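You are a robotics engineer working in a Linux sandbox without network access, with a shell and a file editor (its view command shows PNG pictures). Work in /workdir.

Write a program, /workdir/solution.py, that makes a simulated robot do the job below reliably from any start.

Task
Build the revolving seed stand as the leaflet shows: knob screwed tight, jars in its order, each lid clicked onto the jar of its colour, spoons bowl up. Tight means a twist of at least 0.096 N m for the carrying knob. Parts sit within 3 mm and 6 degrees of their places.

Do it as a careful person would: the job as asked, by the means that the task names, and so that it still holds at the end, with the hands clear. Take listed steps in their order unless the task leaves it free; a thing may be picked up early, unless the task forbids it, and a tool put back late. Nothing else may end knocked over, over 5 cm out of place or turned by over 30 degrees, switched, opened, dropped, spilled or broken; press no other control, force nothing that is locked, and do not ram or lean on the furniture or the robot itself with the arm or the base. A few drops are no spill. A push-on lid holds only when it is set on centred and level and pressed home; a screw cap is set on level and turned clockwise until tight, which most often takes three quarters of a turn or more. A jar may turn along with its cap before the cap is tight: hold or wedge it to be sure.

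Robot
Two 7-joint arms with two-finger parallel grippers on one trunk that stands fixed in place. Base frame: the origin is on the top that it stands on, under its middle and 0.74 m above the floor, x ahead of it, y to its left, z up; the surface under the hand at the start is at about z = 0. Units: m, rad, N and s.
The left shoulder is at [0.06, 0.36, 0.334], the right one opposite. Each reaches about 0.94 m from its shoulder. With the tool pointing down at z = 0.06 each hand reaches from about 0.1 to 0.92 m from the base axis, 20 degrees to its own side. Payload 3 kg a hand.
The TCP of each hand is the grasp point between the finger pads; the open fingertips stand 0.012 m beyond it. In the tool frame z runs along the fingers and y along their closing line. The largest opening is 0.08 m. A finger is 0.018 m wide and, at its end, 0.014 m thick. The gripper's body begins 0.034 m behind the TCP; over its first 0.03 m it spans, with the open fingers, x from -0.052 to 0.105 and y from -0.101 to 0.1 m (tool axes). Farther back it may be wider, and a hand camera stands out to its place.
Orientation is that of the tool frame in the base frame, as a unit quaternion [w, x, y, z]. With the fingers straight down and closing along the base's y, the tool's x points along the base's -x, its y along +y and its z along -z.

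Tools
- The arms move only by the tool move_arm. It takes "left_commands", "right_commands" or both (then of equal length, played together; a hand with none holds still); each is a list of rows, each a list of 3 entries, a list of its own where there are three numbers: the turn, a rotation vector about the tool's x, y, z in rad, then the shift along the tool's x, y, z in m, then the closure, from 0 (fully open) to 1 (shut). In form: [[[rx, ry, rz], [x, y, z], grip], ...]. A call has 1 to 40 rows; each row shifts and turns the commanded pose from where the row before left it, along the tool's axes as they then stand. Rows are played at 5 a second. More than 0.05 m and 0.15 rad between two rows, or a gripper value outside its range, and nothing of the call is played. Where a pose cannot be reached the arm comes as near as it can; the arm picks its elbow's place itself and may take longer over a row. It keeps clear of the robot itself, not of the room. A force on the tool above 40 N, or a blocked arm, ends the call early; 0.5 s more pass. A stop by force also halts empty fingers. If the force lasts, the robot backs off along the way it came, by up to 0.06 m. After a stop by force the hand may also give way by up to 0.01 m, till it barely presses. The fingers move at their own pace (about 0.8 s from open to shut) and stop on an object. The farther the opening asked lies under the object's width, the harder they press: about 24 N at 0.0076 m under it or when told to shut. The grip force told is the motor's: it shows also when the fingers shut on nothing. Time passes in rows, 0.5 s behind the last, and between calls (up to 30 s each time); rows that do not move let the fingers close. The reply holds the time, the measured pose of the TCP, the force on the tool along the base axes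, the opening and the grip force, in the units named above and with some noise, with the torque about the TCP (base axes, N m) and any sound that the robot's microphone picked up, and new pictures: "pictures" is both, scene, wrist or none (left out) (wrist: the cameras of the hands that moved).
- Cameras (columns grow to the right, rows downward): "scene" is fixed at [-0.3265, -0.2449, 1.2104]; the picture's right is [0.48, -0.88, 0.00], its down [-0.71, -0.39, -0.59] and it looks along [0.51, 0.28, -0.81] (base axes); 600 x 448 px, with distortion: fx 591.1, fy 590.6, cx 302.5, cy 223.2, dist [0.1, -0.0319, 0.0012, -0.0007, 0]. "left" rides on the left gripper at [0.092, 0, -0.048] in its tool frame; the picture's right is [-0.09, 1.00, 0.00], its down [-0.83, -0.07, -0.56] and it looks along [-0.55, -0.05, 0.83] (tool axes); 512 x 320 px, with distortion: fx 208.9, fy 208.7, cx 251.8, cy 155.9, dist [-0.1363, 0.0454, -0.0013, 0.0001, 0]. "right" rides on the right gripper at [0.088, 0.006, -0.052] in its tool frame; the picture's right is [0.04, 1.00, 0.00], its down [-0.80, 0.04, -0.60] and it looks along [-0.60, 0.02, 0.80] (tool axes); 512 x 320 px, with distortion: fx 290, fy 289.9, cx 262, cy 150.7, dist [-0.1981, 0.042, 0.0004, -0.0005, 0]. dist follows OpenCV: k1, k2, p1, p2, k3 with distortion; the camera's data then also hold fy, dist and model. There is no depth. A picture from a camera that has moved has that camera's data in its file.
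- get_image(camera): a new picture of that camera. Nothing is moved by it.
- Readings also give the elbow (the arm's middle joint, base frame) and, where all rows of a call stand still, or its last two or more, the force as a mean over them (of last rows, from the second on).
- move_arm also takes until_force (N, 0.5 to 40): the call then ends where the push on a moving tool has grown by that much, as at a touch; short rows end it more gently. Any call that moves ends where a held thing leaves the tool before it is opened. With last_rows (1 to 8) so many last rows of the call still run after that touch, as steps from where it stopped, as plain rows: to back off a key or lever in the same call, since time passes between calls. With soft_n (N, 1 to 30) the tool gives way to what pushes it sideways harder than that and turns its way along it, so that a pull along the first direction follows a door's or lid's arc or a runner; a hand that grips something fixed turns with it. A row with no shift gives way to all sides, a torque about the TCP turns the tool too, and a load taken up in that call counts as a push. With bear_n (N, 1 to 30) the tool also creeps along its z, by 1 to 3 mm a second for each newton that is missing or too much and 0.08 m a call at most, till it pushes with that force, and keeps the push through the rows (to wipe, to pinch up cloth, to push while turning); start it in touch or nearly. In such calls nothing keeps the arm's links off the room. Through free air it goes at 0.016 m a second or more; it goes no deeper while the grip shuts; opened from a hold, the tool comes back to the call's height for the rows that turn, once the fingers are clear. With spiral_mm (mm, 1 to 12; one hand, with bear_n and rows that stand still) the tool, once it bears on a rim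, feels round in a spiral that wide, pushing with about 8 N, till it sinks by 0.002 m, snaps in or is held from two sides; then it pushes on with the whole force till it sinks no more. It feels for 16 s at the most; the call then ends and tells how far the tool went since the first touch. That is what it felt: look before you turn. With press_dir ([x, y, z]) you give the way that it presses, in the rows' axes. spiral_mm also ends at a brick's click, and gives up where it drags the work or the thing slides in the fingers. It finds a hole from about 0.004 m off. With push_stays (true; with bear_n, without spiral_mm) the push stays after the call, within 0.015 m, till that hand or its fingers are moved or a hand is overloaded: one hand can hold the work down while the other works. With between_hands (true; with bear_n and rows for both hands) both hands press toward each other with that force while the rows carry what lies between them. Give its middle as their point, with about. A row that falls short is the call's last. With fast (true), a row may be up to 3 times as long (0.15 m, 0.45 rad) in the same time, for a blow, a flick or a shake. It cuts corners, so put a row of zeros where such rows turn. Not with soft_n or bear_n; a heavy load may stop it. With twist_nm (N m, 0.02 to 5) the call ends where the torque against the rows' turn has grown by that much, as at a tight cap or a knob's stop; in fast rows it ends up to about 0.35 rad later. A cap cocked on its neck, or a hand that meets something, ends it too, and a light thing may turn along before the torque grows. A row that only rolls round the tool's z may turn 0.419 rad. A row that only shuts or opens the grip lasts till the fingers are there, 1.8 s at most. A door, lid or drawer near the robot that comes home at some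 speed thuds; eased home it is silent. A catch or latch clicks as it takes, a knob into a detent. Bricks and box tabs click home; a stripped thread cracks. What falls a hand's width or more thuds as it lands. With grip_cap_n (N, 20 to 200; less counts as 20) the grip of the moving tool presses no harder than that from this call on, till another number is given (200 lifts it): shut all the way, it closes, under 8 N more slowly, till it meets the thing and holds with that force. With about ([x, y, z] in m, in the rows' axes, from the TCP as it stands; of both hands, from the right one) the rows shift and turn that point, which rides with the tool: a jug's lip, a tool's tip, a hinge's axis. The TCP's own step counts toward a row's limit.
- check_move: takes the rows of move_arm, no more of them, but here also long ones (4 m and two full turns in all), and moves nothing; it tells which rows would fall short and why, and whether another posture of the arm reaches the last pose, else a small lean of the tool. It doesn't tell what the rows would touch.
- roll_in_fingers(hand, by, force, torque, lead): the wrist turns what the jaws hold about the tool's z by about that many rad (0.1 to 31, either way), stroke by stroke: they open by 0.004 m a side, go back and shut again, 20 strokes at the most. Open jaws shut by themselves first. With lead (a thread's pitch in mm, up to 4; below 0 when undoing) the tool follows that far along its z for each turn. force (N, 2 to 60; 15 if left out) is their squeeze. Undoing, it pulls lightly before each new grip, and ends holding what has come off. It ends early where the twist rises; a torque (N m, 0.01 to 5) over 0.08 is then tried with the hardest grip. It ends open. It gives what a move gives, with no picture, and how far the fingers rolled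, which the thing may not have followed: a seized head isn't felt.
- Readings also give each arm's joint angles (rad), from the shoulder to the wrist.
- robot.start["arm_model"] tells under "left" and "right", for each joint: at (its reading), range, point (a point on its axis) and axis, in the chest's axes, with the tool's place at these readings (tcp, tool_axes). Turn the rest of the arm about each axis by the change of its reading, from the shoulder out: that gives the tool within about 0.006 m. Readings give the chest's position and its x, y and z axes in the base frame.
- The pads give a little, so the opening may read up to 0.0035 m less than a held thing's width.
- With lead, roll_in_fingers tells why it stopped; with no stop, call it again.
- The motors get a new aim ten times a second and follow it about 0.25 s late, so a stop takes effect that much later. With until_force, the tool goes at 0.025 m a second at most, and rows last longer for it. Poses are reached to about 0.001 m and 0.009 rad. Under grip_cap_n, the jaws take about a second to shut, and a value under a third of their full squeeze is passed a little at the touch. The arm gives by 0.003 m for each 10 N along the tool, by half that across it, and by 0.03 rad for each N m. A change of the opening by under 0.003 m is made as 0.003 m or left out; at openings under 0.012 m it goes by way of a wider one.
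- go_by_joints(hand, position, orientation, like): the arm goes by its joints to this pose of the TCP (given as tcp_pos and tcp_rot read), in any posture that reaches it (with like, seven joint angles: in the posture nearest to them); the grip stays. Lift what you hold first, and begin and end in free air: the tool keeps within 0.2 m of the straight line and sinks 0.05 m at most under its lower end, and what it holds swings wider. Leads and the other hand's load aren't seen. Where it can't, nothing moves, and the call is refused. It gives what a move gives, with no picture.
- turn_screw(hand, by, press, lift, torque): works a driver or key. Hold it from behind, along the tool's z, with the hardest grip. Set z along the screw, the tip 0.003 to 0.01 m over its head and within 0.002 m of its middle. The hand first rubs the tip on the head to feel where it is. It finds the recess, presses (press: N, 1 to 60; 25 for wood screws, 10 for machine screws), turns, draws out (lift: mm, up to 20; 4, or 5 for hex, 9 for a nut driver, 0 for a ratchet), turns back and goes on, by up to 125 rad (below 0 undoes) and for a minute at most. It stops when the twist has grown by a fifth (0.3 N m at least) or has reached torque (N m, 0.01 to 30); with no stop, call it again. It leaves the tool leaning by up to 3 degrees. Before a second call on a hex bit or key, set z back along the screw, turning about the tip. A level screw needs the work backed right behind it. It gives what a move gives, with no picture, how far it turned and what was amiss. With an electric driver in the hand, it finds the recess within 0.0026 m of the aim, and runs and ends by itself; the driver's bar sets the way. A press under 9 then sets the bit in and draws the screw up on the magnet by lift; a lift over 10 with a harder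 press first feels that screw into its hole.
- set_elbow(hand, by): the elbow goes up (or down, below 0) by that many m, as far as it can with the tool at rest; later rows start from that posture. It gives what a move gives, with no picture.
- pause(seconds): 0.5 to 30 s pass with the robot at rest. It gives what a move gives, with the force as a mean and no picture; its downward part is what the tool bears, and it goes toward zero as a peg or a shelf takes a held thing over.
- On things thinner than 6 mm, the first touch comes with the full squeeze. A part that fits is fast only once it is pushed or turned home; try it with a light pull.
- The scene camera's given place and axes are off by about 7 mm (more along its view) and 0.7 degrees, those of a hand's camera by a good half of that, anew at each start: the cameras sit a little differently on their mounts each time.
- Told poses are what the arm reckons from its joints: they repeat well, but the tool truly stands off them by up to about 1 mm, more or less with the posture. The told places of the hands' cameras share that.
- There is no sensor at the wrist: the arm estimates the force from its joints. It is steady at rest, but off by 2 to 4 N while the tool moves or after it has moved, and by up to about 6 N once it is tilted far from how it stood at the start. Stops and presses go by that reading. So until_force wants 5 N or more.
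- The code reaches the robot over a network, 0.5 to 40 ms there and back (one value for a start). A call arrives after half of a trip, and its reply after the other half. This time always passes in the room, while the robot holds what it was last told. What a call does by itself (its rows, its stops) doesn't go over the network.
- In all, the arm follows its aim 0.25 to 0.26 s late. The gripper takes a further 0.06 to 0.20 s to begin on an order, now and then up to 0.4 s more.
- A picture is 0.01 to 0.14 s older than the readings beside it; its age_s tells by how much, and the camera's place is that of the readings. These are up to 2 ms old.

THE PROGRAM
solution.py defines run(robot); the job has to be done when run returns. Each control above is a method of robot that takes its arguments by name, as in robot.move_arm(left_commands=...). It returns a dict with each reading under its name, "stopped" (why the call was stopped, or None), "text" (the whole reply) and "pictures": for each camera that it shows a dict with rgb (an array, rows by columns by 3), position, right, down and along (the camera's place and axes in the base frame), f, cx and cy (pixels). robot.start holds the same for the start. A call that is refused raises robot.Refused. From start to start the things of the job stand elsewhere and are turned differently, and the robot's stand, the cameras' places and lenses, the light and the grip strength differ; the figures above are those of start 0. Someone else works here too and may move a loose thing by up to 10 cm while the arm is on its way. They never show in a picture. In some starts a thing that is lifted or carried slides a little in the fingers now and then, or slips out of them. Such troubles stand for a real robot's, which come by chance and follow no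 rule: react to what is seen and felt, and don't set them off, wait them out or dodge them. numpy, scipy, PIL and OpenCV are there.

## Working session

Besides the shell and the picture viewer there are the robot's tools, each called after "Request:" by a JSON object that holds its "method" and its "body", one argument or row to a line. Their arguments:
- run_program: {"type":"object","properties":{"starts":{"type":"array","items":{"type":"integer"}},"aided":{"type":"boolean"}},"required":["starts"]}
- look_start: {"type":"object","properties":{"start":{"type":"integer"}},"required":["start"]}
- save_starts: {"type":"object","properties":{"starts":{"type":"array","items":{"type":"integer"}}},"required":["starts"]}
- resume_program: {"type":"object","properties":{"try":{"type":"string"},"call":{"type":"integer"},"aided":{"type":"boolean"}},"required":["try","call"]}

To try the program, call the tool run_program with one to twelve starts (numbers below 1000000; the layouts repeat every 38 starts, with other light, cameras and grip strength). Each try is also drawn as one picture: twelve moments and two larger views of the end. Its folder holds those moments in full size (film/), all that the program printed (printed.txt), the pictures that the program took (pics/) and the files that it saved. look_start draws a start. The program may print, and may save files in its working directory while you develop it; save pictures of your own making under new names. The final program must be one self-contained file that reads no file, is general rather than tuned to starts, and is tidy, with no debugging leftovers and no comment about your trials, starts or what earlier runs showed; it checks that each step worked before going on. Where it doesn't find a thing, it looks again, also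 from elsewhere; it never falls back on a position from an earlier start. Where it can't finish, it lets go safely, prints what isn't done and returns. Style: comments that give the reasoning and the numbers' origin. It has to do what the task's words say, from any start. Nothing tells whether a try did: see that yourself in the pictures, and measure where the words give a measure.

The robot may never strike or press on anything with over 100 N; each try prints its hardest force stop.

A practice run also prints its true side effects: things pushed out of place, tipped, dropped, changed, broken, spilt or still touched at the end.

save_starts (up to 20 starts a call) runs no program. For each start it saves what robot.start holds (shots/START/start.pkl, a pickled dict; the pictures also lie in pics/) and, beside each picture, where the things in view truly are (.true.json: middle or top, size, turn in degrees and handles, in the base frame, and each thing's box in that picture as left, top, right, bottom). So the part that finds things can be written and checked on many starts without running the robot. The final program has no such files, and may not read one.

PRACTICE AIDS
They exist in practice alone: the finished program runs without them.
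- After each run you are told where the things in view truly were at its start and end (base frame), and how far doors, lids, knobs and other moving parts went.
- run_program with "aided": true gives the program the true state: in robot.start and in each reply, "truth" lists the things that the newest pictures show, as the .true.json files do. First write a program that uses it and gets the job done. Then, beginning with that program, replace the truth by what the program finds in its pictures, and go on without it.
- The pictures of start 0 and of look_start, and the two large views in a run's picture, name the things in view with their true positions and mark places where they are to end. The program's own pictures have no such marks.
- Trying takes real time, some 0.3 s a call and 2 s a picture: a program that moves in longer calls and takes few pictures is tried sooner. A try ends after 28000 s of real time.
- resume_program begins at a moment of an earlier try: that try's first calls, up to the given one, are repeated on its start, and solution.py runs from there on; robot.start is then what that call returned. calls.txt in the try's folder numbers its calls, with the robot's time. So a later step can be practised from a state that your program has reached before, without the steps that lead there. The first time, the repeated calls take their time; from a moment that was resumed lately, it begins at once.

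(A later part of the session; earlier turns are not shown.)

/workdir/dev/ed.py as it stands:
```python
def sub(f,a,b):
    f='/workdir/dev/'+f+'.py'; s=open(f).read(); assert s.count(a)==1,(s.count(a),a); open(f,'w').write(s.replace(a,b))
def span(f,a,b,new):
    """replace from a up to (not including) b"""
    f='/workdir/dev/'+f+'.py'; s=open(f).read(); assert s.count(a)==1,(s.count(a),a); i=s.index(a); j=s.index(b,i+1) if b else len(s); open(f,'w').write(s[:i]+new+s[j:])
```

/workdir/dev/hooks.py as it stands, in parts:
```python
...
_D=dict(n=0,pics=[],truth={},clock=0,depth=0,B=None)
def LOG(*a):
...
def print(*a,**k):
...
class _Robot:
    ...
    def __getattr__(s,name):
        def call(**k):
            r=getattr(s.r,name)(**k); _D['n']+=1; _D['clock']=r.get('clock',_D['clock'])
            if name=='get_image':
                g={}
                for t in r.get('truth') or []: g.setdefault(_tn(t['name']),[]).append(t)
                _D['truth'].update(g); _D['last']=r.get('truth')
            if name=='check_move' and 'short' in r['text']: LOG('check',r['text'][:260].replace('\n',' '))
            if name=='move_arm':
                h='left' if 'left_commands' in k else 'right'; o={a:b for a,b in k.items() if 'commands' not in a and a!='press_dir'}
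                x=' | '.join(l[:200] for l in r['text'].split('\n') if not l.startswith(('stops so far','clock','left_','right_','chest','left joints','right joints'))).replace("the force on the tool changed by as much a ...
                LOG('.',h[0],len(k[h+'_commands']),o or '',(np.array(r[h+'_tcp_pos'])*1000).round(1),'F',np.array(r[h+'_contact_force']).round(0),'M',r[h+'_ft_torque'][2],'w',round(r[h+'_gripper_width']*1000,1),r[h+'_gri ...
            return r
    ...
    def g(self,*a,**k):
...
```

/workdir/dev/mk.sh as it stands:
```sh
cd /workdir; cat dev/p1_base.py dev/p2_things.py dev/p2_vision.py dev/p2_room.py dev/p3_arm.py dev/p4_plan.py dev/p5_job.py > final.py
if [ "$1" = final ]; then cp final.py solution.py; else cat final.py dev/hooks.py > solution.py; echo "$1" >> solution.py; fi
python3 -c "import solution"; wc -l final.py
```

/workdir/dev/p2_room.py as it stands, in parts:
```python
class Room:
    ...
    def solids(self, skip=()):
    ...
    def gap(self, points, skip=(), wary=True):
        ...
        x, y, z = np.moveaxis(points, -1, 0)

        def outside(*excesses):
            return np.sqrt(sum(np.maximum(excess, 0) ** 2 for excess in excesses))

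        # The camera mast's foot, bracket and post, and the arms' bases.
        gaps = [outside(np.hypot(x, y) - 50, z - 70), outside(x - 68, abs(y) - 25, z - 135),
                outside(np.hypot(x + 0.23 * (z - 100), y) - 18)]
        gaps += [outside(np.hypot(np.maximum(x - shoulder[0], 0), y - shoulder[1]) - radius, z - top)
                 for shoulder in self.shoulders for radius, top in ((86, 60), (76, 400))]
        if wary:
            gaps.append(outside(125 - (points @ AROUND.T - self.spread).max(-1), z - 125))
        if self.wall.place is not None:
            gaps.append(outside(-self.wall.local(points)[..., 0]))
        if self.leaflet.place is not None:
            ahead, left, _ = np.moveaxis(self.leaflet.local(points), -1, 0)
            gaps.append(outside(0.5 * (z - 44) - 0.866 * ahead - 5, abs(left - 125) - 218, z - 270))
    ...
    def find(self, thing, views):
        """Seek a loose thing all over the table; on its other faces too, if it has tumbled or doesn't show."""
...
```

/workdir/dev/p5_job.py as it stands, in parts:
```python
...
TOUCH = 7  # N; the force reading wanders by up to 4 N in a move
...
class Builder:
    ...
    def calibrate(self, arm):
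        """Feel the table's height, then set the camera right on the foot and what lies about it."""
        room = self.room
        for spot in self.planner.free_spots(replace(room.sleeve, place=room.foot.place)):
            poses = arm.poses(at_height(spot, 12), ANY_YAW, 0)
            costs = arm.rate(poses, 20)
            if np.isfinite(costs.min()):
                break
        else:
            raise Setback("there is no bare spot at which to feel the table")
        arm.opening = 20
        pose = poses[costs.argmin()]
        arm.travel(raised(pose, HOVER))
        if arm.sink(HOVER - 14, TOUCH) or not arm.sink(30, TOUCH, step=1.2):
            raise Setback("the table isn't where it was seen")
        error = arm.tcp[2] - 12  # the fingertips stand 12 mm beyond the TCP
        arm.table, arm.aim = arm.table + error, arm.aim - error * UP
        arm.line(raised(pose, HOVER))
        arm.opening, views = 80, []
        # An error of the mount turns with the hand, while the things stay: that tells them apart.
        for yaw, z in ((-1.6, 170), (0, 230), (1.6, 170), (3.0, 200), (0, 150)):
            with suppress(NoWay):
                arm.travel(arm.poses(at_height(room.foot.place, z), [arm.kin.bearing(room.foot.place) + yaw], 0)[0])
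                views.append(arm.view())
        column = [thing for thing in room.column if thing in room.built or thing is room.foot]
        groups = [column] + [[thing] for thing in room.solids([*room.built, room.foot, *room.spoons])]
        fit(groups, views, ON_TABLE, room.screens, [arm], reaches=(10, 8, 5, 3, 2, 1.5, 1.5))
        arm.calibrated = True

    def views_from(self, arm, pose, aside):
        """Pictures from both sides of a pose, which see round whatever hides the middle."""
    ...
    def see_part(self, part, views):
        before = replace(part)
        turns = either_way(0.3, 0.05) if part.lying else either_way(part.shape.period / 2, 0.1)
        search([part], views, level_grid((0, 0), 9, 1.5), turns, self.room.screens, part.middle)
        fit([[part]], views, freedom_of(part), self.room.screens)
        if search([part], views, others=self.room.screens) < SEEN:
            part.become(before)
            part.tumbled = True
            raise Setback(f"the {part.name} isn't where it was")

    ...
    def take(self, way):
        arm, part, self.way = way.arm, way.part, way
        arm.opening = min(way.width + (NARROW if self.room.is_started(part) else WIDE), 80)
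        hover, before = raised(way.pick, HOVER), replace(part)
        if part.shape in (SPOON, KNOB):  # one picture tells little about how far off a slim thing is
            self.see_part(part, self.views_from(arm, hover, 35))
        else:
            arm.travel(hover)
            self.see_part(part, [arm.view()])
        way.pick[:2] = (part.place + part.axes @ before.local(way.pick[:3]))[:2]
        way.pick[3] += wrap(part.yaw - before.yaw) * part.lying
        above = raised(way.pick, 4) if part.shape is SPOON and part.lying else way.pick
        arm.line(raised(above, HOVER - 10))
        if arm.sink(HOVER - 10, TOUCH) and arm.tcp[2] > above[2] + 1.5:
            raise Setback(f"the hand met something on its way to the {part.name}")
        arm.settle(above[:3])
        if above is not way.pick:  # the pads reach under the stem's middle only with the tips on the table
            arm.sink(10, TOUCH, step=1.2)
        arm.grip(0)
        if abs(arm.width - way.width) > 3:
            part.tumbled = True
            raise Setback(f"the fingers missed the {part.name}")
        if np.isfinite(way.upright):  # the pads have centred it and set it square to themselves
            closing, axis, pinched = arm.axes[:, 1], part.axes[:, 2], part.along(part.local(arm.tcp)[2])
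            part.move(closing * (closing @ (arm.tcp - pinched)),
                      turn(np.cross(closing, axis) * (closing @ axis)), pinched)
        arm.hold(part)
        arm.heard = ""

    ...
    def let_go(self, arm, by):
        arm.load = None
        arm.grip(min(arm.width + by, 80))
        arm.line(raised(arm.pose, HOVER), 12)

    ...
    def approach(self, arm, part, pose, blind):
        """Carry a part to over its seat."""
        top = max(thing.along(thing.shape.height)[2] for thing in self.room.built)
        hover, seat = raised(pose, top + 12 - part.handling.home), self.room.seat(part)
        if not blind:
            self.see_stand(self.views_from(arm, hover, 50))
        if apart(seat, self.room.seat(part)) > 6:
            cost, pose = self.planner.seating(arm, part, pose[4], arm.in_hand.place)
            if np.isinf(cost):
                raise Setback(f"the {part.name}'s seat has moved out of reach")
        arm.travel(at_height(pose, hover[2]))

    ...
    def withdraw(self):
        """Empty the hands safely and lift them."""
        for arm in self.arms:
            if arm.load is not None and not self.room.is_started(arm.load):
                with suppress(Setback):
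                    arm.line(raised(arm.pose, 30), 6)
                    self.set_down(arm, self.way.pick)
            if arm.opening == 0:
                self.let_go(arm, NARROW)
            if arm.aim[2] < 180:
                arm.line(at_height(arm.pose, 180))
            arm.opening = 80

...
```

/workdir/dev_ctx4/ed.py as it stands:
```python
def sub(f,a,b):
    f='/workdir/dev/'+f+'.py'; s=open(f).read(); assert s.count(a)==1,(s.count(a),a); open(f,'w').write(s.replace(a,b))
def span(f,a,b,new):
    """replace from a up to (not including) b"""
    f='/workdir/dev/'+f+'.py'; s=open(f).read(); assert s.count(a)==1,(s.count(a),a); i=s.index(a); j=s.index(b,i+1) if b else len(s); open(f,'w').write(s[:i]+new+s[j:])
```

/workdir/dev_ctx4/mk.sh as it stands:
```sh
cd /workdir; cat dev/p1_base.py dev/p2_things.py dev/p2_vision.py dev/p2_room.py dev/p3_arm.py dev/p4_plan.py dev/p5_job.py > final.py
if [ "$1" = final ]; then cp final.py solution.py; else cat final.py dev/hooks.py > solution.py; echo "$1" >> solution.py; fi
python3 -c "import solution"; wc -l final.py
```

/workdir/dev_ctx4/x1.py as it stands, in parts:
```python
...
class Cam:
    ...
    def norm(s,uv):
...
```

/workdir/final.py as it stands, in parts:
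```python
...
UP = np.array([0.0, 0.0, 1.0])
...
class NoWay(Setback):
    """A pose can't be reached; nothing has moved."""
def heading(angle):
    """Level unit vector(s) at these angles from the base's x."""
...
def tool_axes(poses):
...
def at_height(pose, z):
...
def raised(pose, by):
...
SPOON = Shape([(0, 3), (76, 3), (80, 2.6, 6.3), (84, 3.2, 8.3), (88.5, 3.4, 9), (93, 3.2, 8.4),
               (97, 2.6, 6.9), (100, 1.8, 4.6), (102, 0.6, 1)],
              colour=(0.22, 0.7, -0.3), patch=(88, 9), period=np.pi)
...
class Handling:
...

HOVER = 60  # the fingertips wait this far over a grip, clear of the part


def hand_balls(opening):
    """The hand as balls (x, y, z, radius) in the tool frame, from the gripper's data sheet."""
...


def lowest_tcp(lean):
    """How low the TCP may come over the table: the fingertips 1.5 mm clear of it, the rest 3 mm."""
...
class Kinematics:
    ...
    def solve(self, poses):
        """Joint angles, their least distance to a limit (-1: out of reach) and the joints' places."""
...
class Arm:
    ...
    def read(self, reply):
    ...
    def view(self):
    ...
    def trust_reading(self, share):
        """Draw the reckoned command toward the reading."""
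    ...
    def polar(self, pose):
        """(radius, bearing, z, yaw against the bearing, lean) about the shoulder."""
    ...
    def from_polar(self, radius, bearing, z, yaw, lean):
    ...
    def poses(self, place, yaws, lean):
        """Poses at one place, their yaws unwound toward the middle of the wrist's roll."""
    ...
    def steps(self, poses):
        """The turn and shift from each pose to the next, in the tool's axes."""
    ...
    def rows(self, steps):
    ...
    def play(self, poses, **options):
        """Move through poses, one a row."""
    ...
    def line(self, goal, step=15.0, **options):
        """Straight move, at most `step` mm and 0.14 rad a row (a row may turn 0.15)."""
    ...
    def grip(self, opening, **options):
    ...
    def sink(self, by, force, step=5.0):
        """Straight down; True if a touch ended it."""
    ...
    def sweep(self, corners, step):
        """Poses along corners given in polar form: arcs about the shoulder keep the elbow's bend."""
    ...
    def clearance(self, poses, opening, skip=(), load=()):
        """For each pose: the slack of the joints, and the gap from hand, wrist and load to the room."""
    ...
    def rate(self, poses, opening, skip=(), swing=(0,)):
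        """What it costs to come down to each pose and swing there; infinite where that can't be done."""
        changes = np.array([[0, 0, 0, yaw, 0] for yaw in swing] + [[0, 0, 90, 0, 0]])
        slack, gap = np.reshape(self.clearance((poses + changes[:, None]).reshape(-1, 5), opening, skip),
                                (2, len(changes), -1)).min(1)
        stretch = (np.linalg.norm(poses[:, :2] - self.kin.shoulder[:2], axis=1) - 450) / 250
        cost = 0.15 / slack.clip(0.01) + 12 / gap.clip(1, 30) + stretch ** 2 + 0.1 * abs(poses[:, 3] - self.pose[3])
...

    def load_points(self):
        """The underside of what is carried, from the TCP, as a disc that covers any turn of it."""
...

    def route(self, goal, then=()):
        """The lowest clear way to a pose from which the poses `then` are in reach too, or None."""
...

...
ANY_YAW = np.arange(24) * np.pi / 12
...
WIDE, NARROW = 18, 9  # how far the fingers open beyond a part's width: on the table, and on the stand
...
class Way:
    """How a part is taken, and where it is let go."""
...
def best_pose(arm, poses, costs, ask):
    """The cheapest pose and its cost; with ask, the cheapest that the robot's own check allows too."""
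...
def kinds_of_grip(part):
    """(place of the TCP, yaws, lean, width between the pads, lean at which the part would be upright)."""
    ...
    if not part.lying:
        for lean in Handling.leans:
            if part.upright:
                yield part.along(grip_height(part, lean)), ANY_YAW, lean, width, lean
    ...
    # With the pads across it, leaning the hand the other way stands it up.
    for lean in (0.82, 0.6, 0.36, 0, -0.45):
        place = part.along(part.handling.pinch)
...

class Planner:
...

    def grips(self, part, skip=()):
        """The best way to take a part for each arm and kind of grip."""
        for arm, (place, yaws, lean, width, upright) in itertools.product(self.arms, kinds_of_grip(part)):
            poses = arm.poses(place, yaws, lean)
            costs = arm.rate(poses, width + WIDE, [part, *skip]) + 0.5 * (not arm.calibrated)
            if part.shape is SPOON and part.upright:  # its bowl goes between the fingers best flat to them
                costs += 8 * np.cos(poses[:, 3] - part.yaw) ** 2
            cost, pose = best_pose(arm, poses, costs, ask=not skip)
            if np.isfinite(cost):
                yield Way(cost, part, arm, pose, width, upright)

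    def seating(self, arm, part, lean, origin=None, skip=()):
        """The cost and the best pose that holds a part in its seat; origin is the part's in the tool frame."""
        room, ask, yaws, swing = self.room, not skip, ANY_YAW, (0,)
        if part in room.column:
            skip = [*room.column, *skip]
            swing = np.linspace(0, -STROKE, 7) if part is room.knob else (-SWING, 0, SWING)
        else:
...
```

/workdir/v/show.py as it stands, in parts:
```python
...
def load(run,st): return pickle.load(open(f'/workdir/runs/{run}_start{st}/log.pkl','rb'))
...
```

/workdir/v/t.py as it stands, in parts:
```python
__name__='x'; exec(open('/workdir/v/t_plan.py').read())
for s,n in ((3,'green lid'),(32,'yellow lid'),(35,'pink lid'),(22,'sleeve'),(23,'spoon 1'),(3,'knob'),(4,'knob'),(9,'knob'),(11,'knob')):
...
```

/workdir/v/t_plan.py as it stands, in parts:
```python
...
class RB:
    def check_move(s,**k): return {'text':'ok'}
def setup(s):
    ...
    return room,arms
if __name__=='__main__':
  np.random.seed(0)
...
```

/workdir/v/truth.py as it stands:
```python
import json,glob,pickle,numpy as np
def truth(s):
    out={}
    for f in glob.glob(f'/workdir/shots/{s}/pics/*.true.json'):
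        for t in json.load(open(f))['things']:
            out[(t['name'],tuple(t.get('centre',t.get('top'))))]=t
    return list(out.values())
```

```bash
cd /workdir && export OMP_NUM_THREADS=1 && cat > dev/t_probe.py <<'E'

def _run(robot):
    b=Builder(robot); room=b.room; room.spread+=900; out=[]
    for a in b.arms:
        s=a.polar(a.pose); a.play(a.sweep([s,at_height(s,390),np.r_[280,s[1],390,0,0],np.r_[280,1.5*a.outward,380,0,0]],40)); a.opening=58
    for P in ((67,235),(39,-236),(-47,-82)):
      for a in b.arms:
        LOG('= ',P,a.side)
        for lean in (-.5,-.25,0,.25,.5,.7,.82,.92):
            yaws=np.arange(-24,24)*np.pi/24; poses=a.poses(np.r_[P,lowest_tcp(lean)],yaws,lean); s,g=a.clearance(poses,58,room.parts); r=''
            for pose,x,y in zip(poses,s,g):
                if y<-14: r+='.'; continue
                st,e=a.polar(a.pose),a.polar(pose); c=[st,np.r_[450,0,330,0,0],np.r_[450,np.clip(e[1],-.7,.7),330,e[3],e[4]],at_height(e,200),e]
                ps=a.sweep(c,45); ps=ps[::-(len(ps)//36+1)][::-1]
                try: t=robot.r.check_move(**a.rows(a.steps(ps)))['text']
                except robot.Refused as ex: r+='R'; continue
                last=f"{len(ps)} (" in t
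                r+='#' if 'fall short' not in t else '+' if not last else 'a' if 'another posture' in t else 'o' if 'other arm' in t else 'b' if 'body' in t else 'j'
                out.append((P,a.side,pose,x,y,len(ps),t))
            LOG(f'=  {lean:5.2f} {r}')
    pickle.dump(out,open('probe.pkl','wb'))
E
sh dev/mk.sh "$(cat dev/t_probe.py)"
```

```text
1666 final.py
```

Request:
{"method": "run_program", "body": {
  "starts": [3],
  "aided": true
}}

```text
start 3: the program ran to its end; ended at 17 s after 389 calls; force stops 0; side effects: none; picture: runs/030_start3/film.png
truly, at the start (base frame, m): iron stand foot middle [0.346, 0.223, 0.045], turned -87.0 degrees; thrust bearing middle [0.193, 0.288, 0.004], turned -73.0 degrees; turning dish middle [0.157, 0.512, 0.008], turned -72.0 degrees; spacer sleeve middle [0.447, 0.253, 0.007], turned -106.0 degrees; jar plate middle [0.361, 0.41, 0.009], turned -106.0 degrees; green seed jar middle [0.207, 0.081, 0.03], turned -1.0 degrees; yellow seed jar middle [0.106, -0.043, 0.03], turned -13.0 degrees; pink seed jar middle [0.307, -0.01, 0.03], turned 6.0 degrees; seed spoon middle [0.501, 0.034, 0.058], turned -61.0 degrees; seed spoon middle [0.494, -0.019, 0.058], turned -88.0 degrees; seed spoon middle [0.486, -0.068, 0.058], turned -89.0 degrees; carrying knob middle [0.473, 0.137, 0.013], turned 175.0 degrees; green jar lid middle [0.067, 0.235, 0.005], turned -38.0 degrees; yellow jar lid middle [0.229, -0.056, 0.005], turned -34.0 degrees; leaflet middle [0.615, 0.244, 0.132], turned -81.0 degrees; spoon block middle [0.492, -0.018, 0.015], turned -100.0 degrees
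truly, at the end (base frame, m): iron stand foot middle [0.346, 0.223, 0.045], turned -87.0 degrees; spacer sleeve middle [0.447, 0.253, 0.007], turned -106.0 degrees; jar plate middle [0.361, 0.41, 0.009], turned -106.0 degrees; seed spoon middle [0.501, 0.034, 0.058], turned -61.0 degrees; carrying knob middle [0.473, 0.137, 0.013], turned 175.0 degrees
```

```bash
cd /workdir && grep "= " runs/030_start3/log.txt | cut -c13-
```

```text
=  (67, 235) left
=  -0.50 ..............................jbbbbjjjjjjjjjjj..
=  -0.25 ...............................j..........jjj...
=   0.00 ................................................
=   0.25 .......j..........bbb...........................
=   0.50 ......jjjjjbbbbbbbbbbb..........................
=   0.70 ......jbbbbbbbbbbbbbbb..........................
=   0.82 ......bbbbbbbbbbbbbbbb..........................
=   0.92 ......bbbb...##bbbabbbb.........................
=  (67, 235) right
=  -0.50 ..............................ooo.....bbbboooo..
=  -0.25 ...............................oooooooooooooo...
=   0.00 .................................oooooooooo.....
=   0.25 .......ooo.......jooo...........................
=   0.50 ......ooo.....jjjjoooo..........................
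=   0.70 ......ooo.....jjjjooob..........................
=   0.82 ......ooo.....ojjjoooo..........................
=   0.92 ......bbbb.....aaaabbbo.........................
=  (39, -236) left
=  -0.50 .....oooooo....booo.............................
=  -0.25 ......oooooooooooo..............................
=   0.00 ........oooooooo................................
=   0.25 ..............................jj.........o......
=   0.50 .............................ojjjjj....oooo.....
=   0.70 ............................oojjjj.....oooo.....
=   0.82 ............................oojjjj.....oooo.....
=   0.92 ............................oojja......ba.......
=  (39, -236) right
=  -0.50 .....jjjjjjjbjjjbbb.............................
=  -0.25 ......jjj.......................................
=   0.00 ................................................
=   0.25 ..............................jb................
=   0.50 .............................bbbbjbbbbbbjjj.....
=   0.70 ............................bbbbbbbbbbbbbbb.....
=   0.82 ............................bbbbbbbbbbbbbbb.....
=   0.92 ............................bbbbaaa....babb.....
=  (-47, -82) left
=  -0.50 ................................................
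=  -0.25 ................................................
=   0.00 ................................................
=   0.25 ................................................
=   0.50 ................................................
=   0.70 ...............aooo.............................
=   0.82 ...............ooooo............................
=   0.92 .................ooo............................
=  (-47, -82) right
=  -0.50 .............................aaaaaa.............
=  -0.25 ..............................aaa.aaaaabb.......
=   0.00 ................................aaaaaabb........
=   0.25 ......bbb.bbaaabb...............................
=   0.50 .....aaaaaa.....................................
=   0.70 .....aaaaaa.....................................
=   0.82 ....aaaaaa.........b............................
=   0.92 ....aaaa...........b............................
```

```bash
cd /workdir && cat > /tmp/a.py <<'E'
import pickle,re,numpy as np
p=pickle.load(open('/workdir/runs/030_start3/probe.pkl','rb'))
for P,side,leans in (((67,235),'left',(.82,.92)),((39,-236),'right',(.92,)),((-47,-82),'right',(-.5,.7,.92))):
    print(P)
    for Q,s,pose,x,y,n,t in p:
        if Q==P and s==side and round(pose[4],2) in leans:
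            t=t.replace('the arm would meet','').replace('no clear posture reaches the last pose from here','NO').replace(' rad about the base axes','').replace('it does with the tool turned by','').replace(' of the arm reaches the last pose','').replace(' (1 is at the shoulder)','')
            print(f' {np.degrees(pose[3]):.0f} {pose[4]} s{x:.2f} g{y:.0f} n{n}',t[t.find('(row'):][:100] if '(row' in t else 'ok')
E
python3 /tmp/a.py
```

```text
(67, 235)
 -135 0.82 s0.06 g-8 n26 (row 23:  the robot's body; short by 0.035 m and 0.0 rad; NO;  [0.262, 0.244, 0.384])
 -128 0.82 s0.07 g-8 n26 (row 23:  the robot's body; short by 0.035 m and 0.0 rad; NO;  [0.105, 0.14, 0.192])
 -120 0.82 s0.08 g2 n25 (row 22:  the robot's body; short by 0.029 m and 0.0 rad; NO;  [0.175, 0.314, 0.384])
 -112 0.82 s0.08 g5 n25 (row 22:  the robot's body; short by 0.023 m and 0.0 rad; NO;  [0.14, 0.332, 0.384])
 -105 0.82 s0.09 g5 n25 (row 25:  the robot's body; short by 0.041 m and 0.0 rad; NO;  [0.209, 0.07, 0.14])
 -97 0.82 s0.09 g6 n24 (row 24:  the robot's body; short by 0.04 m and 0.0 rad; NO;  [0.192, 0.105, 0.14])
 -90 0.82 s0.10 g5 n24 (row 24:  the robot's body; short by 0.04 m and 0.0 rad; NO;  [0.192, 0.122, 0.14])
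 -83 0.82 s0.10 g8 n23 (row 23:  the robot's body; short by 0.04 m and 0.0 rad; NO;  [0.175, 0.157, 0.14])
 -75 0.82 s0.09 g6 n23 (row 23:  the robot's body; short by 0.041 m and 0.0 rad; NO;  [0.14, 0.175, 0.14])
 -67 0.82 s0.09 g5 n23 (row 20:  the robot's body; short by 0.022 m and 0.0 rad; NO;  [0.122, 0.192, 0.14])
 -60 0.82 s0.08 g5 n23 (row 20:  the robot's body; short by 0.028 m and 0.0 rad; NO;  [0.105, 0.209, 0.14])
 -52 0.82 s0.08 g5 n23 (row 20:  the robot's body; short by 0.035 m and 0.0 rad; NO;  [0.209, 0.157, 0.0])
 -45 0.82 s0.07 g2 n23 (row 20:  the robot's body; short by 0.035 m and 0.0 rad; NO;  [0.192, 0.192, 0.0])
 -38 0.82 s0.06 g0 n23 (row 20:  the robot's body; short by 0.04 m and 0.0 rad; NO;  [0.314, 0.419, 0.0])
 -30 0.82 s0.05 g-3 n23 (row 19:  the robot's body; short by 0.037 m and 0.052 rad; NO)
 -23 0.82 s0.03 g-8 n23 (row 19:  the robot's body; short by 0.039 m and 0.052 rad; NO)
 -135 0.92 s0.12 g-8 n26 (row 21:  the robot's body; short by 0.061 m and 0.14 rad; NO)
 -128 0.92 s0.13 g-7 n26 (row 21:  the robot's body; short by 0.039 m and 0.087 rad; NO;  [0.192, 0.244, 0.419])
 -120 0.92 s0.14 g0 n26 (row 21:  the robot's body; short by 0.016 m and 0.035 rad; NO;  [0.157, 0.279, 0.419])
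 -112 0.92 s0.15 g-11 n25 (row 22:  the robot's body; short by 0.022 m and 0.0 rad; NO;  [0.07, 0.14, 0.209])
 -83 0.92 s0.16 g-10 n24 ok
 -75 0.92 s0.16 g3 n24 ok
 -67 0.92 s0.16 g3 n23 (row 20:  the robot's body; short by 0.02 m and 0.0 rad; NO;  [0.122, 0.175, 0.14])
 -60 0.92 s0.15 g3 n23 (row 20:  the robot's body; short by 0.029 m and 0.0 rad; NO;  [0.105, 0.192, 0.14])
 -52 0.92 s0.14 g3 n23 (row 20:  the robot's body; short by 0.034 m and 0.0 rad; NO;  [0.087, 0.209, 0.14])
 -45 0.92 s0.13 g2 n23 (row 20:  the robot's body; short by 0.034 m and 0.0 rad; another posture)
 -38 0.92 s0.12 g0 n23 (row 20:  the robot's body; short by 0.034 m and 0.0 rad; NO;  [0.157, 0.209, 0.0])
 -30 0.92 s0.10 g0 n23 (row 19:  the robot's body; short by 0.004 m and 0.0 rad; NO;  [0.384, 0.209, -0.297])
 -23 0.92 s0.09 g-8 n23 (row 19:  the robot's body; short by 0.028 m and 0.035 rad; NO)
 -15 0.92 s0.07 g-11 n24 (row 20:  the robot's body; short by 0.038 m and 0.052 rad; NO)
(39, -236)
 30 0.92 s0.08 g-8 n24 (row 20:  the robot's body; short by 0.033 m and 0.07 rad; NO)
 38 0.92 s0.09 g-8 n24 (row 20:  the robot's body; short by 0.016 m and 0.035 rad; NO;  [-0.401, 0.157, 0.297])
 45 0.92 s0.11 g0 n24 (row 21:  the robot's body; short by 0.034 m and 0.0 rad; NO;  [-0.419, 0.105, 0.297])
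 52 0.92 s0.12 g0 n24 (row 21:  the robot's body; short by 0.034 m and 0.0 rad; NO;  [-0.105, -0.122, 0.209])
 60 0.92 s0.13 g3 n24 (row 21:  the robot's body; short by 0.034 m and 0.0 rad; another posture)
 68 0.92 s0.14 g3 n24 (row 21:  the robot's body; short by 0.033 m and 0.0 rad; another posture)
 75 0.92 s0.15 g-9 n24 (row 21:  the robot's body; short by 0.024 m and 0.0 rad; another posture)
 112 0.92 s0.16 g-8 n25 (row 20:  the robot's body; short by 0.019 m and 0.052 rad; NO;  [-0.122, -0.175, 0.14])
 120 0.92 s0.16 g1 n25 (row 20:  the robot's body; short by 0.044 m and 0.105 rad; another posture)
 128 0.92 s0.15 g-8 n26 (row 20:  the robot's body; short by 0.01 m and 0.017 rad; NO;  [-0.209, -0.157, 0.0])
 135 0.92 s0.14 g-8 n26 (row 20:  the robot's body; short by 0.028 m and 0.07 rad; NO)
(-47, -82)
 38 -0.5 s-0.90 g-13 n24 (row 17:  the robot's body; short by 0.035 m and 0.087 rad; another posture)
 45 -0.5 s-0.91 g-8 n24 (row 18:  the robot's body; short by 0.041 m and 0.122 rad; another posture)
 52 -0.5 s-0.92 g-3 n24 (row 18:  the robot's body; short by 0.048 m and 0.14 rad; another posture)
 60 -0.5 s-0.93 g4 n24 (row 18:  the robot's body; short by 0.054 m and 0.157 rad; another posture)
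 68 -0.5 s-0.94 g4 n24 (row 18:  the robot's body; short by 0.062 m and 0.175 rad; another posture)
 75 -0.5 s-0.96 g4 n24 (row 17:  the robot's body; short by 0.007 m and 0.017 rad; another posture)
 217 0.7 s0.26 g-8 n31 (row 23:  the robot's body; short by 0.01 m and 0.017 rad; another posture)
 225 0.7 s0.24 g-7 n31 (row 24:  the robot's body; short by 0.051 m and 0.14 rad; another posture)
 232 0.7 s0.22 g2 n32 (row 25:  the robot's body; short by 0.024 m and 0.07 rad; another posture)
 240 0.7 s0.20 g1 n32 (row 25:  the robot's body; short by 0.03 m and 0.07 rad; another posture)
 247 0.7 s0.19 g0 n33 (row 26:  the robot's body; short by 0.028 m and 0.07 rad; another posture)
 255 0.7 s0.17 g0 n33 (row 26:  the robot's body; short by 0.022 m and 0.052 rad; another posture)
 210 0.92 s0.34 g-11 n30 (row 22:  the robot's body; short by 0.047 m and 0.122 rad; another posture)
 217 0.92 s0.30 g-8 n31 (row 23:  the robot's body; short by 0.055 m and 0.14 rad; another posture)
 225 0.92 s0.27 g-1 n31 (row 23:  the robot's body; short by 0.051 m and 0.122 rad; another posture)
 232 0.92 s0.23 g-1 n32 (row 25:  the robot's body; short by 0.042 m and 0.105 rad; another posture)
 322 0.92 s-2.75 g-8 n25 (row 19:  the robot's body; short by 0.007 m and 0.017 rad; NO)
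```

Request:
{"method": "look_start", "body": {
  "start": 32
}}

```text
clock: 0.0
left_tcp_pos: [0.5342, 0.1837, 0.3238]
left_tcp_rot: [0.0, 0.0, 1.0, 0.0]
left_contact_force: [0.0, 0.0, 0.0]
left_ft_torque: [0.0, 0.0, 0.0]
left_gripper_width: 0.08
left_gripper_force: 0.2
left_joint angles: [0.239, -0.115, 0.113, 2.224, 0.016, 1.031, 0.344]
left_elbow: [0.1021, 0.3402, 0.657]
right_tcp_pos: [0.4314, -0.2218, 0.3651]
right_tcp_rot: [0.0, 0.0, 1.0, 0.0]
right_contact_force: [0.0, 0.0, 0.0]
right_ft_torque: [0.0, 0.0, 0.0]
right_gripper_width: 0.08
right_gripper_force: 0.1
right_joint angles: [0.403, -0.49, -0.042, 2.477, -0.021, 1.155, 0.375]
right_elbow: [-0.0089, -0.3931, 0.6518]
chest position: [0.0001, -0.0001, 0.3339]
chest axes: [[1.0, -0.0003, 0.0], [0.0003, 1.0, 0.0], [0.0, 0.0, 1.0]]
pictures: runs/031_start32/pics/000_scene.png, runs/031_start32/pics/000_right.png, runs/031_start32/pics/000_left.png
```

View /workdir/runs/031_start32/pics/000_scene.png

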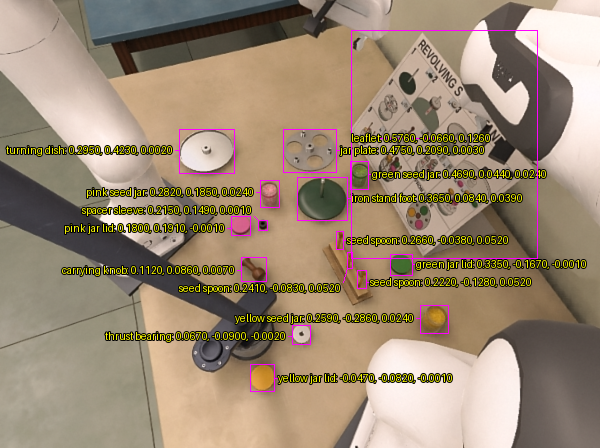

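```bash
cd /workdir && export OMP_NUM_THREADS=1 && cat > /tmp/e.py <<'E'
import sys; sys.path.insert(0,'/workdir/dev')
from ed import *
A='p3_arm'; P='p4_plan'; J='p5_job'; R='p2_room'
span(R,"        gaps += [outside(np.hypot(np.maximum(x - shoulder[0]","        if wary",'''        gaps += [outside(np.hypot(x - x.clip(shoulder[0] - back, shoulder[0]), y - shoulder[1]) - radius, z - top)
                 for shoulder in self.shoulders for radius, top, back in ((86, 60, 75), (76, 150, 75), (76, 400, 0))]
''')
span(A,"HOVER = 60","def hand_balls",'''STEEP = 0.8  # a hand that leans more than this can reach in under and between the robot's own parts


def hover(pose):
    """Where the fingertips wait over a grip, clear of the part."""
    return raised(pose, 35 if pose[4] > STEEP else 60)


def backed_off(pose):
    """A steeply leaning hand drawn back, along its fingers, out of such a nook."""
    return pose - np.r_[90 * tool_axes(pose)[:, 2], 0, 0] * (pose[4] > STEEP)


''')
span(A,"        changes = np.array([[0, 0, 0, yaw, 0]","        stretch = ",'''        checked = [poses + [0, 0, 0, yaw, 0] for yaw in swing] + [[backed_off(hover(pose)) for pose in poses]]
        slack, gap = np.reshape(self.clearance(np.concatenate(checked), opening, skip), (2, len(checked), -1)).min(1)
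''')
span(A,"    def route(self",None,'''    def clear_routes(self, first, last):
        """Corners of the ways that rise, cross over clear of the room and come down; the lowest first."""
        start, end = self.polar(first), self.polar(last)
        skip, load, lowest = [self.load], self.load_points(), max(start[2], end[2])
        for z in [lowest] + [z for z in (110, 140, 175, 215, 260, 320, 380) if z > lowest + 10]:
            a, b = at_height(start, z), at_height(end, z)
            ends = self.clearance([self.from_polar(*a), self.from_polar(*b)], self.opening, skip, load)
            # Straight on; or with all turning done in the roomy middle of the arm's reach, even the last rise.
            middle = np.r_[450, np.clip((a[1] + b[1]) / 2, -0.7, 0.7), z]
            via = [np.r_[middle, a[3], a[4] / 2], np.r_[middle, b[3], b[4] / 2]]
            low_a, low_b = (at_height(pose, max(pose[2], 175)) for pose in (start, end))
            for corners in [[a, b], [a, *via, b], [low_a, *via, low_b]][:3 if z > 200 else 2]:
                slack, gap = self.clearance(self.sweep(corners, 15), self.opening, skip, load)
                if slack.min() >= 0 and gap.min() >= np.clip(ends[1].min() - 2, 2, 15):
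                    yield [start, *corners, end]

    def route(self, goal, then=()):
        """The lowest clear way to a pose that the robot's own check allows, with the poses `then`; or None."""
        here, ends = self.pose, [(self.pose, goal)]
        if max(here[4], goal[4]) > STEEP:
            ends.append((backed_off(here), backed_off(goal)))
        for first, last in ends:
            for crossing in itertools.islice(self.clear_routes(first, last), 3):
                corners = [self.polar(here), *crossing, self.polar(goal)]
                poses = self.sweep(corners, 45)
                poses = [*poses[::-(len(poses) // 36 + 1)][::-1], *then]
                verdict = self.robot.check_move(**self.rows(self.steps(poses)))["text"]
                if "fall short" not in verdict:
                    return corners
                if "no clear posture" in verdict:
                    return None
        return None

    def reaches(self, pose):
        """Whether the robot's own check lets the hand come down to a pose."""
        return self.route(hover(pose), [pose]) is not None

    def travel(self, goal):
        corners = self.route(goal)
        if corners is None:
            raise NoWay(f"the {self.side} arm finds no clear way")
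        self.play(self.sweep(corners, 45 if self.load is None else 30))

    def park(self):
        """High and swung out to its own side, where it leaves the table to the other arm."""
        goal = self.from_polar(280, 0.8 * self.outward, 380, 0, 0)
        if np.linalg.norm(goal[:3] - self.aim) > 5:
            with suppress(NoWay):
                self.travel(goal)
        # If the arm has wound itself into an odd posture, it goes back to the usual one by its joints.
        usual = self.kin.solve(goal)[0][0]
        if abs(self.joints - usual).max() > 0.8:
            if self.aim[2] < 200:
                self.line(at_height(self.pose, 200))
            quaternion = np.roll(Rotation.from_matrix(tool_axes(goal)).as_quat(), 1)
            self.read(self.robot.go_by_joints(hand=self.side, position=((goal[:3] + self.table * UP) / 1000).tolist(),
                                              orientation=quaternion.tolist(), like=usual.tolist()))
            self.trust_reading(1)
''')
sub(P,'''        for lean in Handling.leans:
            if part.upright''','''        for lean in Handling.leans + (0.82, 0.91, 0.98):
            if part.upright''')
sub(P,"for lean in (0.82, 0.6, 0.36, 0, -0.45):","for lean in (0.91, 0.79, 0.6, 0.36, 0, -0.45):")
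sub(J,'''        arm.travel(raised(pose, HOVER))
        if arm.sink(HOVER - 14, TOUCH) or''','''        arm.travel(hover(pose))
        if arm.sink(arm.aim[2] - pose[2] - 14, TOUCH) or''')
sub(J,"arm.line(raised(pose, HOVER))","arm.line(hover(pose))")
sub(J,"hover, before = raised(way.pick, HOVER), replace(part)","before = replace(part)")
sub(J,"self.views_from(arm, hover, 35))","self.views_from(arm, hover(way.pick), 35))")
sub(J,"            arm.travel(hover)\n            self.see_part","            arm.travel(hover(way.pick))\n            self.see_part")
sub(J,'''        arm.line(raised(above, HOVER - 10))
        if arm.sink(HOVER - 10, TOUCH) and''','''        arm.line(raised(hover(above), -8))
        if arm.sink(arm.aim[2] - above[2], TOUCH) and''')
sub(J,"arm.line(raised(arm.pose, HOVER), 12)","arm.line(hover(arm.pose), 12)")
sub(J,"hover, seat = raised(pose","above, seat = raised(pose")
sub(J,"self.views_from(arm, hover, 50))","self.views_from(arm, above, 50))")
sub(J,"at_height(pose, hover[2])","at_height(pose, above[2])")
sub(J,'''            if arm.aim[2] < 180:
                arm.line(at_height(arm.pose, 180))
''','''            if arm.aim[2] < 180 and arm.pose[4] <= STEEP:
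                arm.line(at_height(arm.pose, 180))
''')
sub('hooks',"            if name=='move_arm':","            if name=='go_by_joints': LOG('! go_by_joints',k['hand'],_D['B'].arms[k['hand']=='right'].joints,r['text'][:100])\n            if name=='move_arm':")
E
python3 /tmp/e.py; cat > /tmp/a.py <<'E'
exec(open('/workdir/v/t_plan.py').read().split("if __name__")[0])
o=[]
for s in range(38):
    room,arms=setup(s); room.spread+=300; pl=Planner(room,arms)
    for p in room.solids(room.spoons+[room.knob]):
        if p.place[0]<215 and not any(w.pick[4]==0 and w.cost<3.2 for w in pl.grips(p,room.parts)): o.append((s,p.name,int(p.place[0]),int(p.place[1])))
print(len(o)); open('/tmp/hard.txt','w').write('HARD='+repr(o)+'\n')
E
python3 /tmp/a.py; cat > dev/t_probe.py <<'E'
def _run(robot):
    b=Builder(robot); room=b.room; room.spread+=900; out=[]
    for a in b.arms:
        s=a.polar(a.pose); a.play(a.sweep([s,at_height(s,390),np.r_[280,s[1],390,0,0]],40)); a.park()
    for s,n,x,y in HARD:
        p=next(t for t in room.parts if t.name==n); p.place=np.array([x,y,0.]); n0=_D['n']
        W=list(b.planner.grips(p)); LOG('= ',s,n,x,y,' '.join(f'{w.arm.side[0]}{w.pick[4]}' for w in W),'calls',_D['n']-n0); p.place=None
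E
cp /tmp/hard.txt dev/hard.txt; sh dev/mk.sh "$(cat dev/hard.txt dev/t_probe.py)"
```

```text
20
1692 final.py
```

Request:
{"method": "run_program", "body": {
  "starts": [3],
  "aided": true
}}

```text
start 3: the program ran to its end; ended at 21 s after 289 calls; force stops 0; side effects: none; picture: runs/032_start3/film.png
truly, at the start (base frame, m): iron stand foot middle [0.346, 0.223, 0.045], turned -87.0 degrees; thrust bearing middle [0.193, 0.288, 0.004], turned -73.0 degrees; turning dish middle [0.157, 0.512, 0.008], turned -72.0 degrees; spacer sleeve middle [0.447, 0.253, 0.007], turned -106.0 degrees; jar plate middle [0.361, 0.41, 0.009], turned -106.0 degrees; green seed jar middle [0.207, 0.081, 0.03], turned -1.0 degrees; yellow seed jar middle [0.106, -0.043, 0.03], turned -13.0 degrees; pink seed jar middle [0.307, -0.01, 0.03], turned 6.0 degrees; seed spoon middle [0.501, 0.034, 0.058], turned -61.0 degrees; seed spoon middle [0.494, -0.019, 0.058], turned -88.0 degrees; seed spoon middle [0.486, -0.068, 0.058], turned -89.0 degrees; carrying knob middle [0.473, 0.137, 0.013], turned 175.0 degrees; green jar lid middle [0.067, 0.235, 0.005], turned -38.0 degrees; yellow jar lid middle [0.229, -0.056, 0.005], turned -34.0 degrees; leaflet middle [0.615, 0.244, 0.132], turned -81.0 degrees; spoon block middle [0.492, -0.018, 0.015], turned -100.0 degrees
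truly, at the end (base frame, m): iron stand foot middle [0.346, 0.223, 0.045], turned -87.0 degrees; spacer sleeve middle [0.447, 0.253, 0.007], turned -106.0 degrees; jar plate middle [0.361, 0.41, 0.009], turned -106.0 degrees; seed spoon middle [0.501, 0.034, 0.058], turned -61.0 degrees; seed spoon middle [0.494, -0.019, 0.058], turned -88.0 degrees; seed spoon middle [0.486, -0.068, 0.058], turned -89.0 degrees; carrying knob middle [0.473, 0.137, 0.013], turned 175.0 degrees
```

```bash
cd /workdir && grep "= " runs/032_start3/log.txt | cut -c16- | sed 's/0\././g; s/calls //' | awk 'NF<=10'; grep -c "= " runs/032_start3/log.txt; grep " ! " runs/032_start3/log.txt | head -3
```

```text
3 dish 157 512 l.72 l.82 l.91 l.98 4
3 green lid 67 235 l.98 7
14 dish 114 533 l.72 l.82 l.91 l.98 4
15 pink lid 145 264 l.91 l.98 r.91 r.98 24
17 dish 157 501 l.72 l.82 l.91 l.98 4
31 pink lid 188 -351 l.91 l.98 r.91 r.98 44
32 yellow lid -47 -82  0
35 pink lid 39 -236  15
20
```

```bash
cd /workdir && export OMP_NUM_THREADS=1 && grep -B15 "=  35 pink lid" runs/032_start3/log.txt | sed 's/.*check //; s/hand would fall short: row//; s/the arm would meet//; s/no clear posture reaches the last pose from here/NO/; s/it does with the tool turned by//' | cut -c1-150; cat > /tmp/a.py <<'E'
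exec(open('/workdir/v/t_plan.py').read().split("if __name__")[0])
room,arms=setup(3); room.spread+=900
for P,a,Y in (((-47,-82),arms[1],range(205,265,5)),((39,-236),arms[1],range(45,135,5))):
  for lean in (.72,.82,.91,.98):
    r=[]
    for y in Y:
        pose=a.poses(np.r_[P,lowest_tcp(lean)],[np.radians(y)],lean)[0]; s,g=a.clearance([pose,hover(pose),backed_off(hover(pose))],64,room.parts)
        H=hand_balls(64); gg=room.gap(pose[:3]+H[:,:3]@tool_axes(pose).T,room.parts)-H[:,3]
        r.append(f'{y}:{s.min():.2f}/{g[0]:.0f},{g[1]:.0f},{g[2]:.0f}'+(str(H[gg.argmin(),:3].astype(int).tolist()) if gg.min()<2.5 and P[0]<0 and y%10==0 else ''))
    if P[0]<0 or lean>.9: print(P,lean,' '.join(r))
E
python3 /tmp/a.py
```

```text
right  35, 36 (row 35:  the robot's body; short by 0.004 m and 0.0 rad; NO;  [-0.192, 0.122, -0.14] rad about the base axes)
right  29, 30, 31, 32, 33, 34 (row 29:  the robot's body; short by 0.022 m and 0.0 rad; NO;  [-0.052, -0.175, 0.192] rad about the base axe
right  27, 28, 29, 30, 31, 32, 33 (row 27:  the robot's body; short by 0.011 m and 0.0 rad; NO;  [-0.087, -0.157, 0.192] rad about the base
right  27, 28, 29, 30, 31, 32, 33 (row 27:  the robot's body; short by 0.011 m and 0.0 rad; another posture of the arm reaches the last pose)
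right  24, 25, 26, 27 (row 24:  the robot's body; short by 0.033 m and 0.0 rad; another posture of the arm reaches the last pose)
right  21, 22, 23, 24 (row 21:  the robot's body; short by 0.039 m and 0.0 rad; another posture of the arm reaches the last pose)
right  32 (row 32:  the robot's body; short by 0.023 m and 0.0 rad; another posture of the arm reaches the last pose)
right  24, 25 (row 24:  the robot's body; short by 0.024 m and 0.0 rad; another posture of the arm reaches the last pose)
right  21, 22 (row 21:  the robot's body; short by 0.024 m and 0.0 rad; another posture of the arm reaches the last pose)
right  27, 28, 29, 30, 31, 32, 33 (row 27:  the robot's body; short by 0.008 m and 0.0 rad; another posture of the arm reaches the last pose)
right  24, 25, 26, 27 (row 24:  the robot's body; short by 0.03 m and 0.0 rad; another posture of the arm reaches the last pose)
right  21, 22, 23, 24 (row 21:  the robot's body; short by 0.036 m and 0.0 rad; another posture of the arm reaches the last pose)
right  33 (row 33:  the robot's body; short by 0.022 m and 0.0 rad; another posture of the arm reaches the last pose)
right  24, 25 (row 24:  the robot's body; short by 0.022 m and 0.0 rad; another posture of the arm reaches the last pose)
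right  21, 22 (row 21:  the robot's body; short by 0.022 m and 0.0 rad; another posture of the arm reaches the last pose)
 289   10.1 =  35 pink lid 39 -236  calls 15
(-47, -82) 0.72 205:0.20/-23,-23,-23 210:0.18/-16,-16,-16[0, -80, -68] 215:0.16/-9,-9,-9 220:0.15/-8,-8,-8[13, -96, -42] 225:0.13/-6,-6,-6 230:0.11/1,1,1[13, -96, -42] 235:0.10/3,9,9 240:0.09/3,14,14 245:0.08/2,15,15 250:0.07/2,17,17[102, -14, -58] 255:0.07/2,17,17 260:0.06/3,15,15
(-47, -82) 0.82 205:0.27/-20,-20,4 210:0.23/-13,-13,15[0, -80, -68] 215:0.19/-8,-8,25 220:0.14/-8,-8,35[13, -96, -42] 225:0.10/-3,-3,34 230:0.05/4,4,23 235:0.01/10,12,12 240:-0.03/10,20,3 245:-0.07/10,24,-6 250:-0.11/10,26,-12 255:-0.15/10,27,-20 260:-0.18/3,24,-30
(-47, -82) 0.91 205:0.30/-19,-19,5 210:0.27/-11,-11,15[0, -80, -68] 215:0.23/-8,-8,26 220:0.18/-8,-8,38[13, -96, -42] 225:0.14/-1,-1,45 230:0.09/3,7,33 235:0.04/3,15,21 240:-0.01/3,21,9 245:-0.05/3,24,-1 250:-0.10/3,27,-11 255:-0.14/-1,17,-19 260:-0.18/-14,8,-26[0, 0, -240]
(-47, -82) 0.98 205:0.27/-18,-18,6 210:0.25/-10,-10,18[0, -80, -68] 215:0.23/-8,-8,29 220:0.21/-7,-7,42[13, -96, -42] 225:0.16/1,1,44 230:0.11/3,8,36 235:0.06/3,17,27 240:0.01/3,21,15 245:-0.04/3,24,3 250:-0.08/3,19,-9 255:-0.13/-8,7,-19 260:-0.18/-22,-3,-26[0, 0, -240]
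(39, -236) 0.91 45:0.04/0,0,42 50:0.06/0,0,39 55:0.07/0,0,38 60:0.08/3,3,38 65:0.09/3,6,36 70:0.09/3,10,27 75:0.10/-7,14,20 80:0.11/-14,15,16 85:0.11/-16,14,15 90:0.11/-16,7,-1 95:0.12/-16,-5,-21 100:0.12/-16,-13,-39 105:0.12/-17,-16,-52 110:0.11/-11,-12,-52 115:0.11/-4,-3,-34 120:0.11/2,2,-13 125:0.10/0,0,5 130:0.09/-5,0,19
(39, -236) 0.98 45:0.08/0,0,37 50:0.09/0,0,34 55:0.11/0,0,32 60:0.12/3,3,32 65:0.13/3,6,29 70:0.14/-2,10,19 75:0.14/-17,10,10 80:0.15/-27,5,5 85:0.15/-29,4,4 90:0.16/-29,-0,-4 95:0.16/-29,-14,-25 100:0.16/-28,-23,-46 105:0.16/-27,-26,-52 110:0.16/-21,-21,-51 115:0.15/-16,-9,-30 120:0.15/-9,2,-19 125:0.14/-0,0,-5 130:0.13/-3,0,12
```

```bash
cd /workdir && export OMP_NUM_THREADS=1 && cat > /tmp/e.py <<'E'
import sys; sys.path.insert(0,'/workdir/dev')
from ed import *
P='p4_plan'
span(P,"    def grips(","    def seating",'''    def grips(self, part, skip=()):
        """The best way to take a part for each arm and kind of grip. In a nook, the yaws between are tried too."""
        found = []
        for between in (0, 1 / 3, -1 / 3):
            for arm, (place, yaws, lean, width, upright) in itertools.product(self.arms, kinds_of_grip(part)):
                poses = arm.poses(place, np.add(yaws, between * ANY_YAW[1]), lean)
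                costs = arm.rate(poses, width + WIDE, [part, *skip]) + 0.5 * (not arm.calibrated)
                if part.shape is SPOON and part.upright:  # its bowl goes between the fingers best flat to them
                    costs += 8 * np.cos(poses[:, 3] - part.yaw) ** 2
                cost, pose = best_pose(arm, poses, costs, ask=not skip)
                if np.isfinite(cost):
                    found.append(Way(cost, part, arm, pose, width, upright))
                    yield found[-1]
            if found:
                break

''')
E
python3 /tmp/e.py; cat > dev/t_probe2.py <<'E'
def _run(robot):
    b=Builder(robot); room=b.room; room.spread+=900; out=[]
    for a in b.arms:
        s=a.polar(a.pose); a.play(a.sweep([s,at_height(s,390),np.r_[280,s[1],390,0,0]],40)); a.park()
    for s,n,x,y in [(32,'yellow lid',-47,-82),(35,'pink lid',39,-236)]:
        p=next(t for t in room.parts if t.name==n); p.place=np.array([x,y,0.]); n0=_D['n']
        W=list(b.planner.grips(p)); LOG('= ',s,n,x,y,' '.join(f'{w.arm.side[0]}{w.pick[4]}/{np.degrees(w.pick[3]):.0f}' for w in W),'calls',_D['n']-n0); p.place=None
    a=b.arms[1]; a.opening=60; P=np.array([39,-236.])
    def scan(tag,leans,off=0):
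        for lean in leans:
            r=''
            for pose in a.poses(np.r_[P,lowest_tcp(lean)],np.radians(np.arange(40,80,2.5)),lean):
                pose[:3]+=off*heading(pose[3])
                ps=a.sweep([a.polar(x) for x in (a.pose,backed_off(hover(pose)),hover(pose),pose)],15); ps=ps[::-(len(ps)//36+1)][::-1]
                t=robot.r.check_move(**a.rows(a.steps(ps)))['text']
                r+='#' if 'fall short' not in t else '+' if f"{len(ps)} (" not in t else 'a' if 'another posture' in t else 'o' if 'other arm' in t else 'b' if 'body' in t else 'j'
            LOG(f'=  {tag} {lean:5.2f} {r}')
    a.travel(at_height(backed_off(hover(np.r_[P,20,1.0,.98])),170)); a.view(); LOG('= joints',a.joints)
    scan('plain',(.88,.92,.96,1.0,1.05)); scan('off5',(.92,1.0),5); scan('off-5',(.92,1.0),-5)
    for by in (-.01,-.02):
        r=robot.set_elbow(hand='right',by=by); a.read(r); a.trust_reading(1); LOG('= elbow',r['right_elbow'],a.joints); scan('elbow',(.88,.92,.96,1.0))
E
sh dev/mk.sh "$(cat dev/t_probe2.py)"
```

```text
1697 final.py
```

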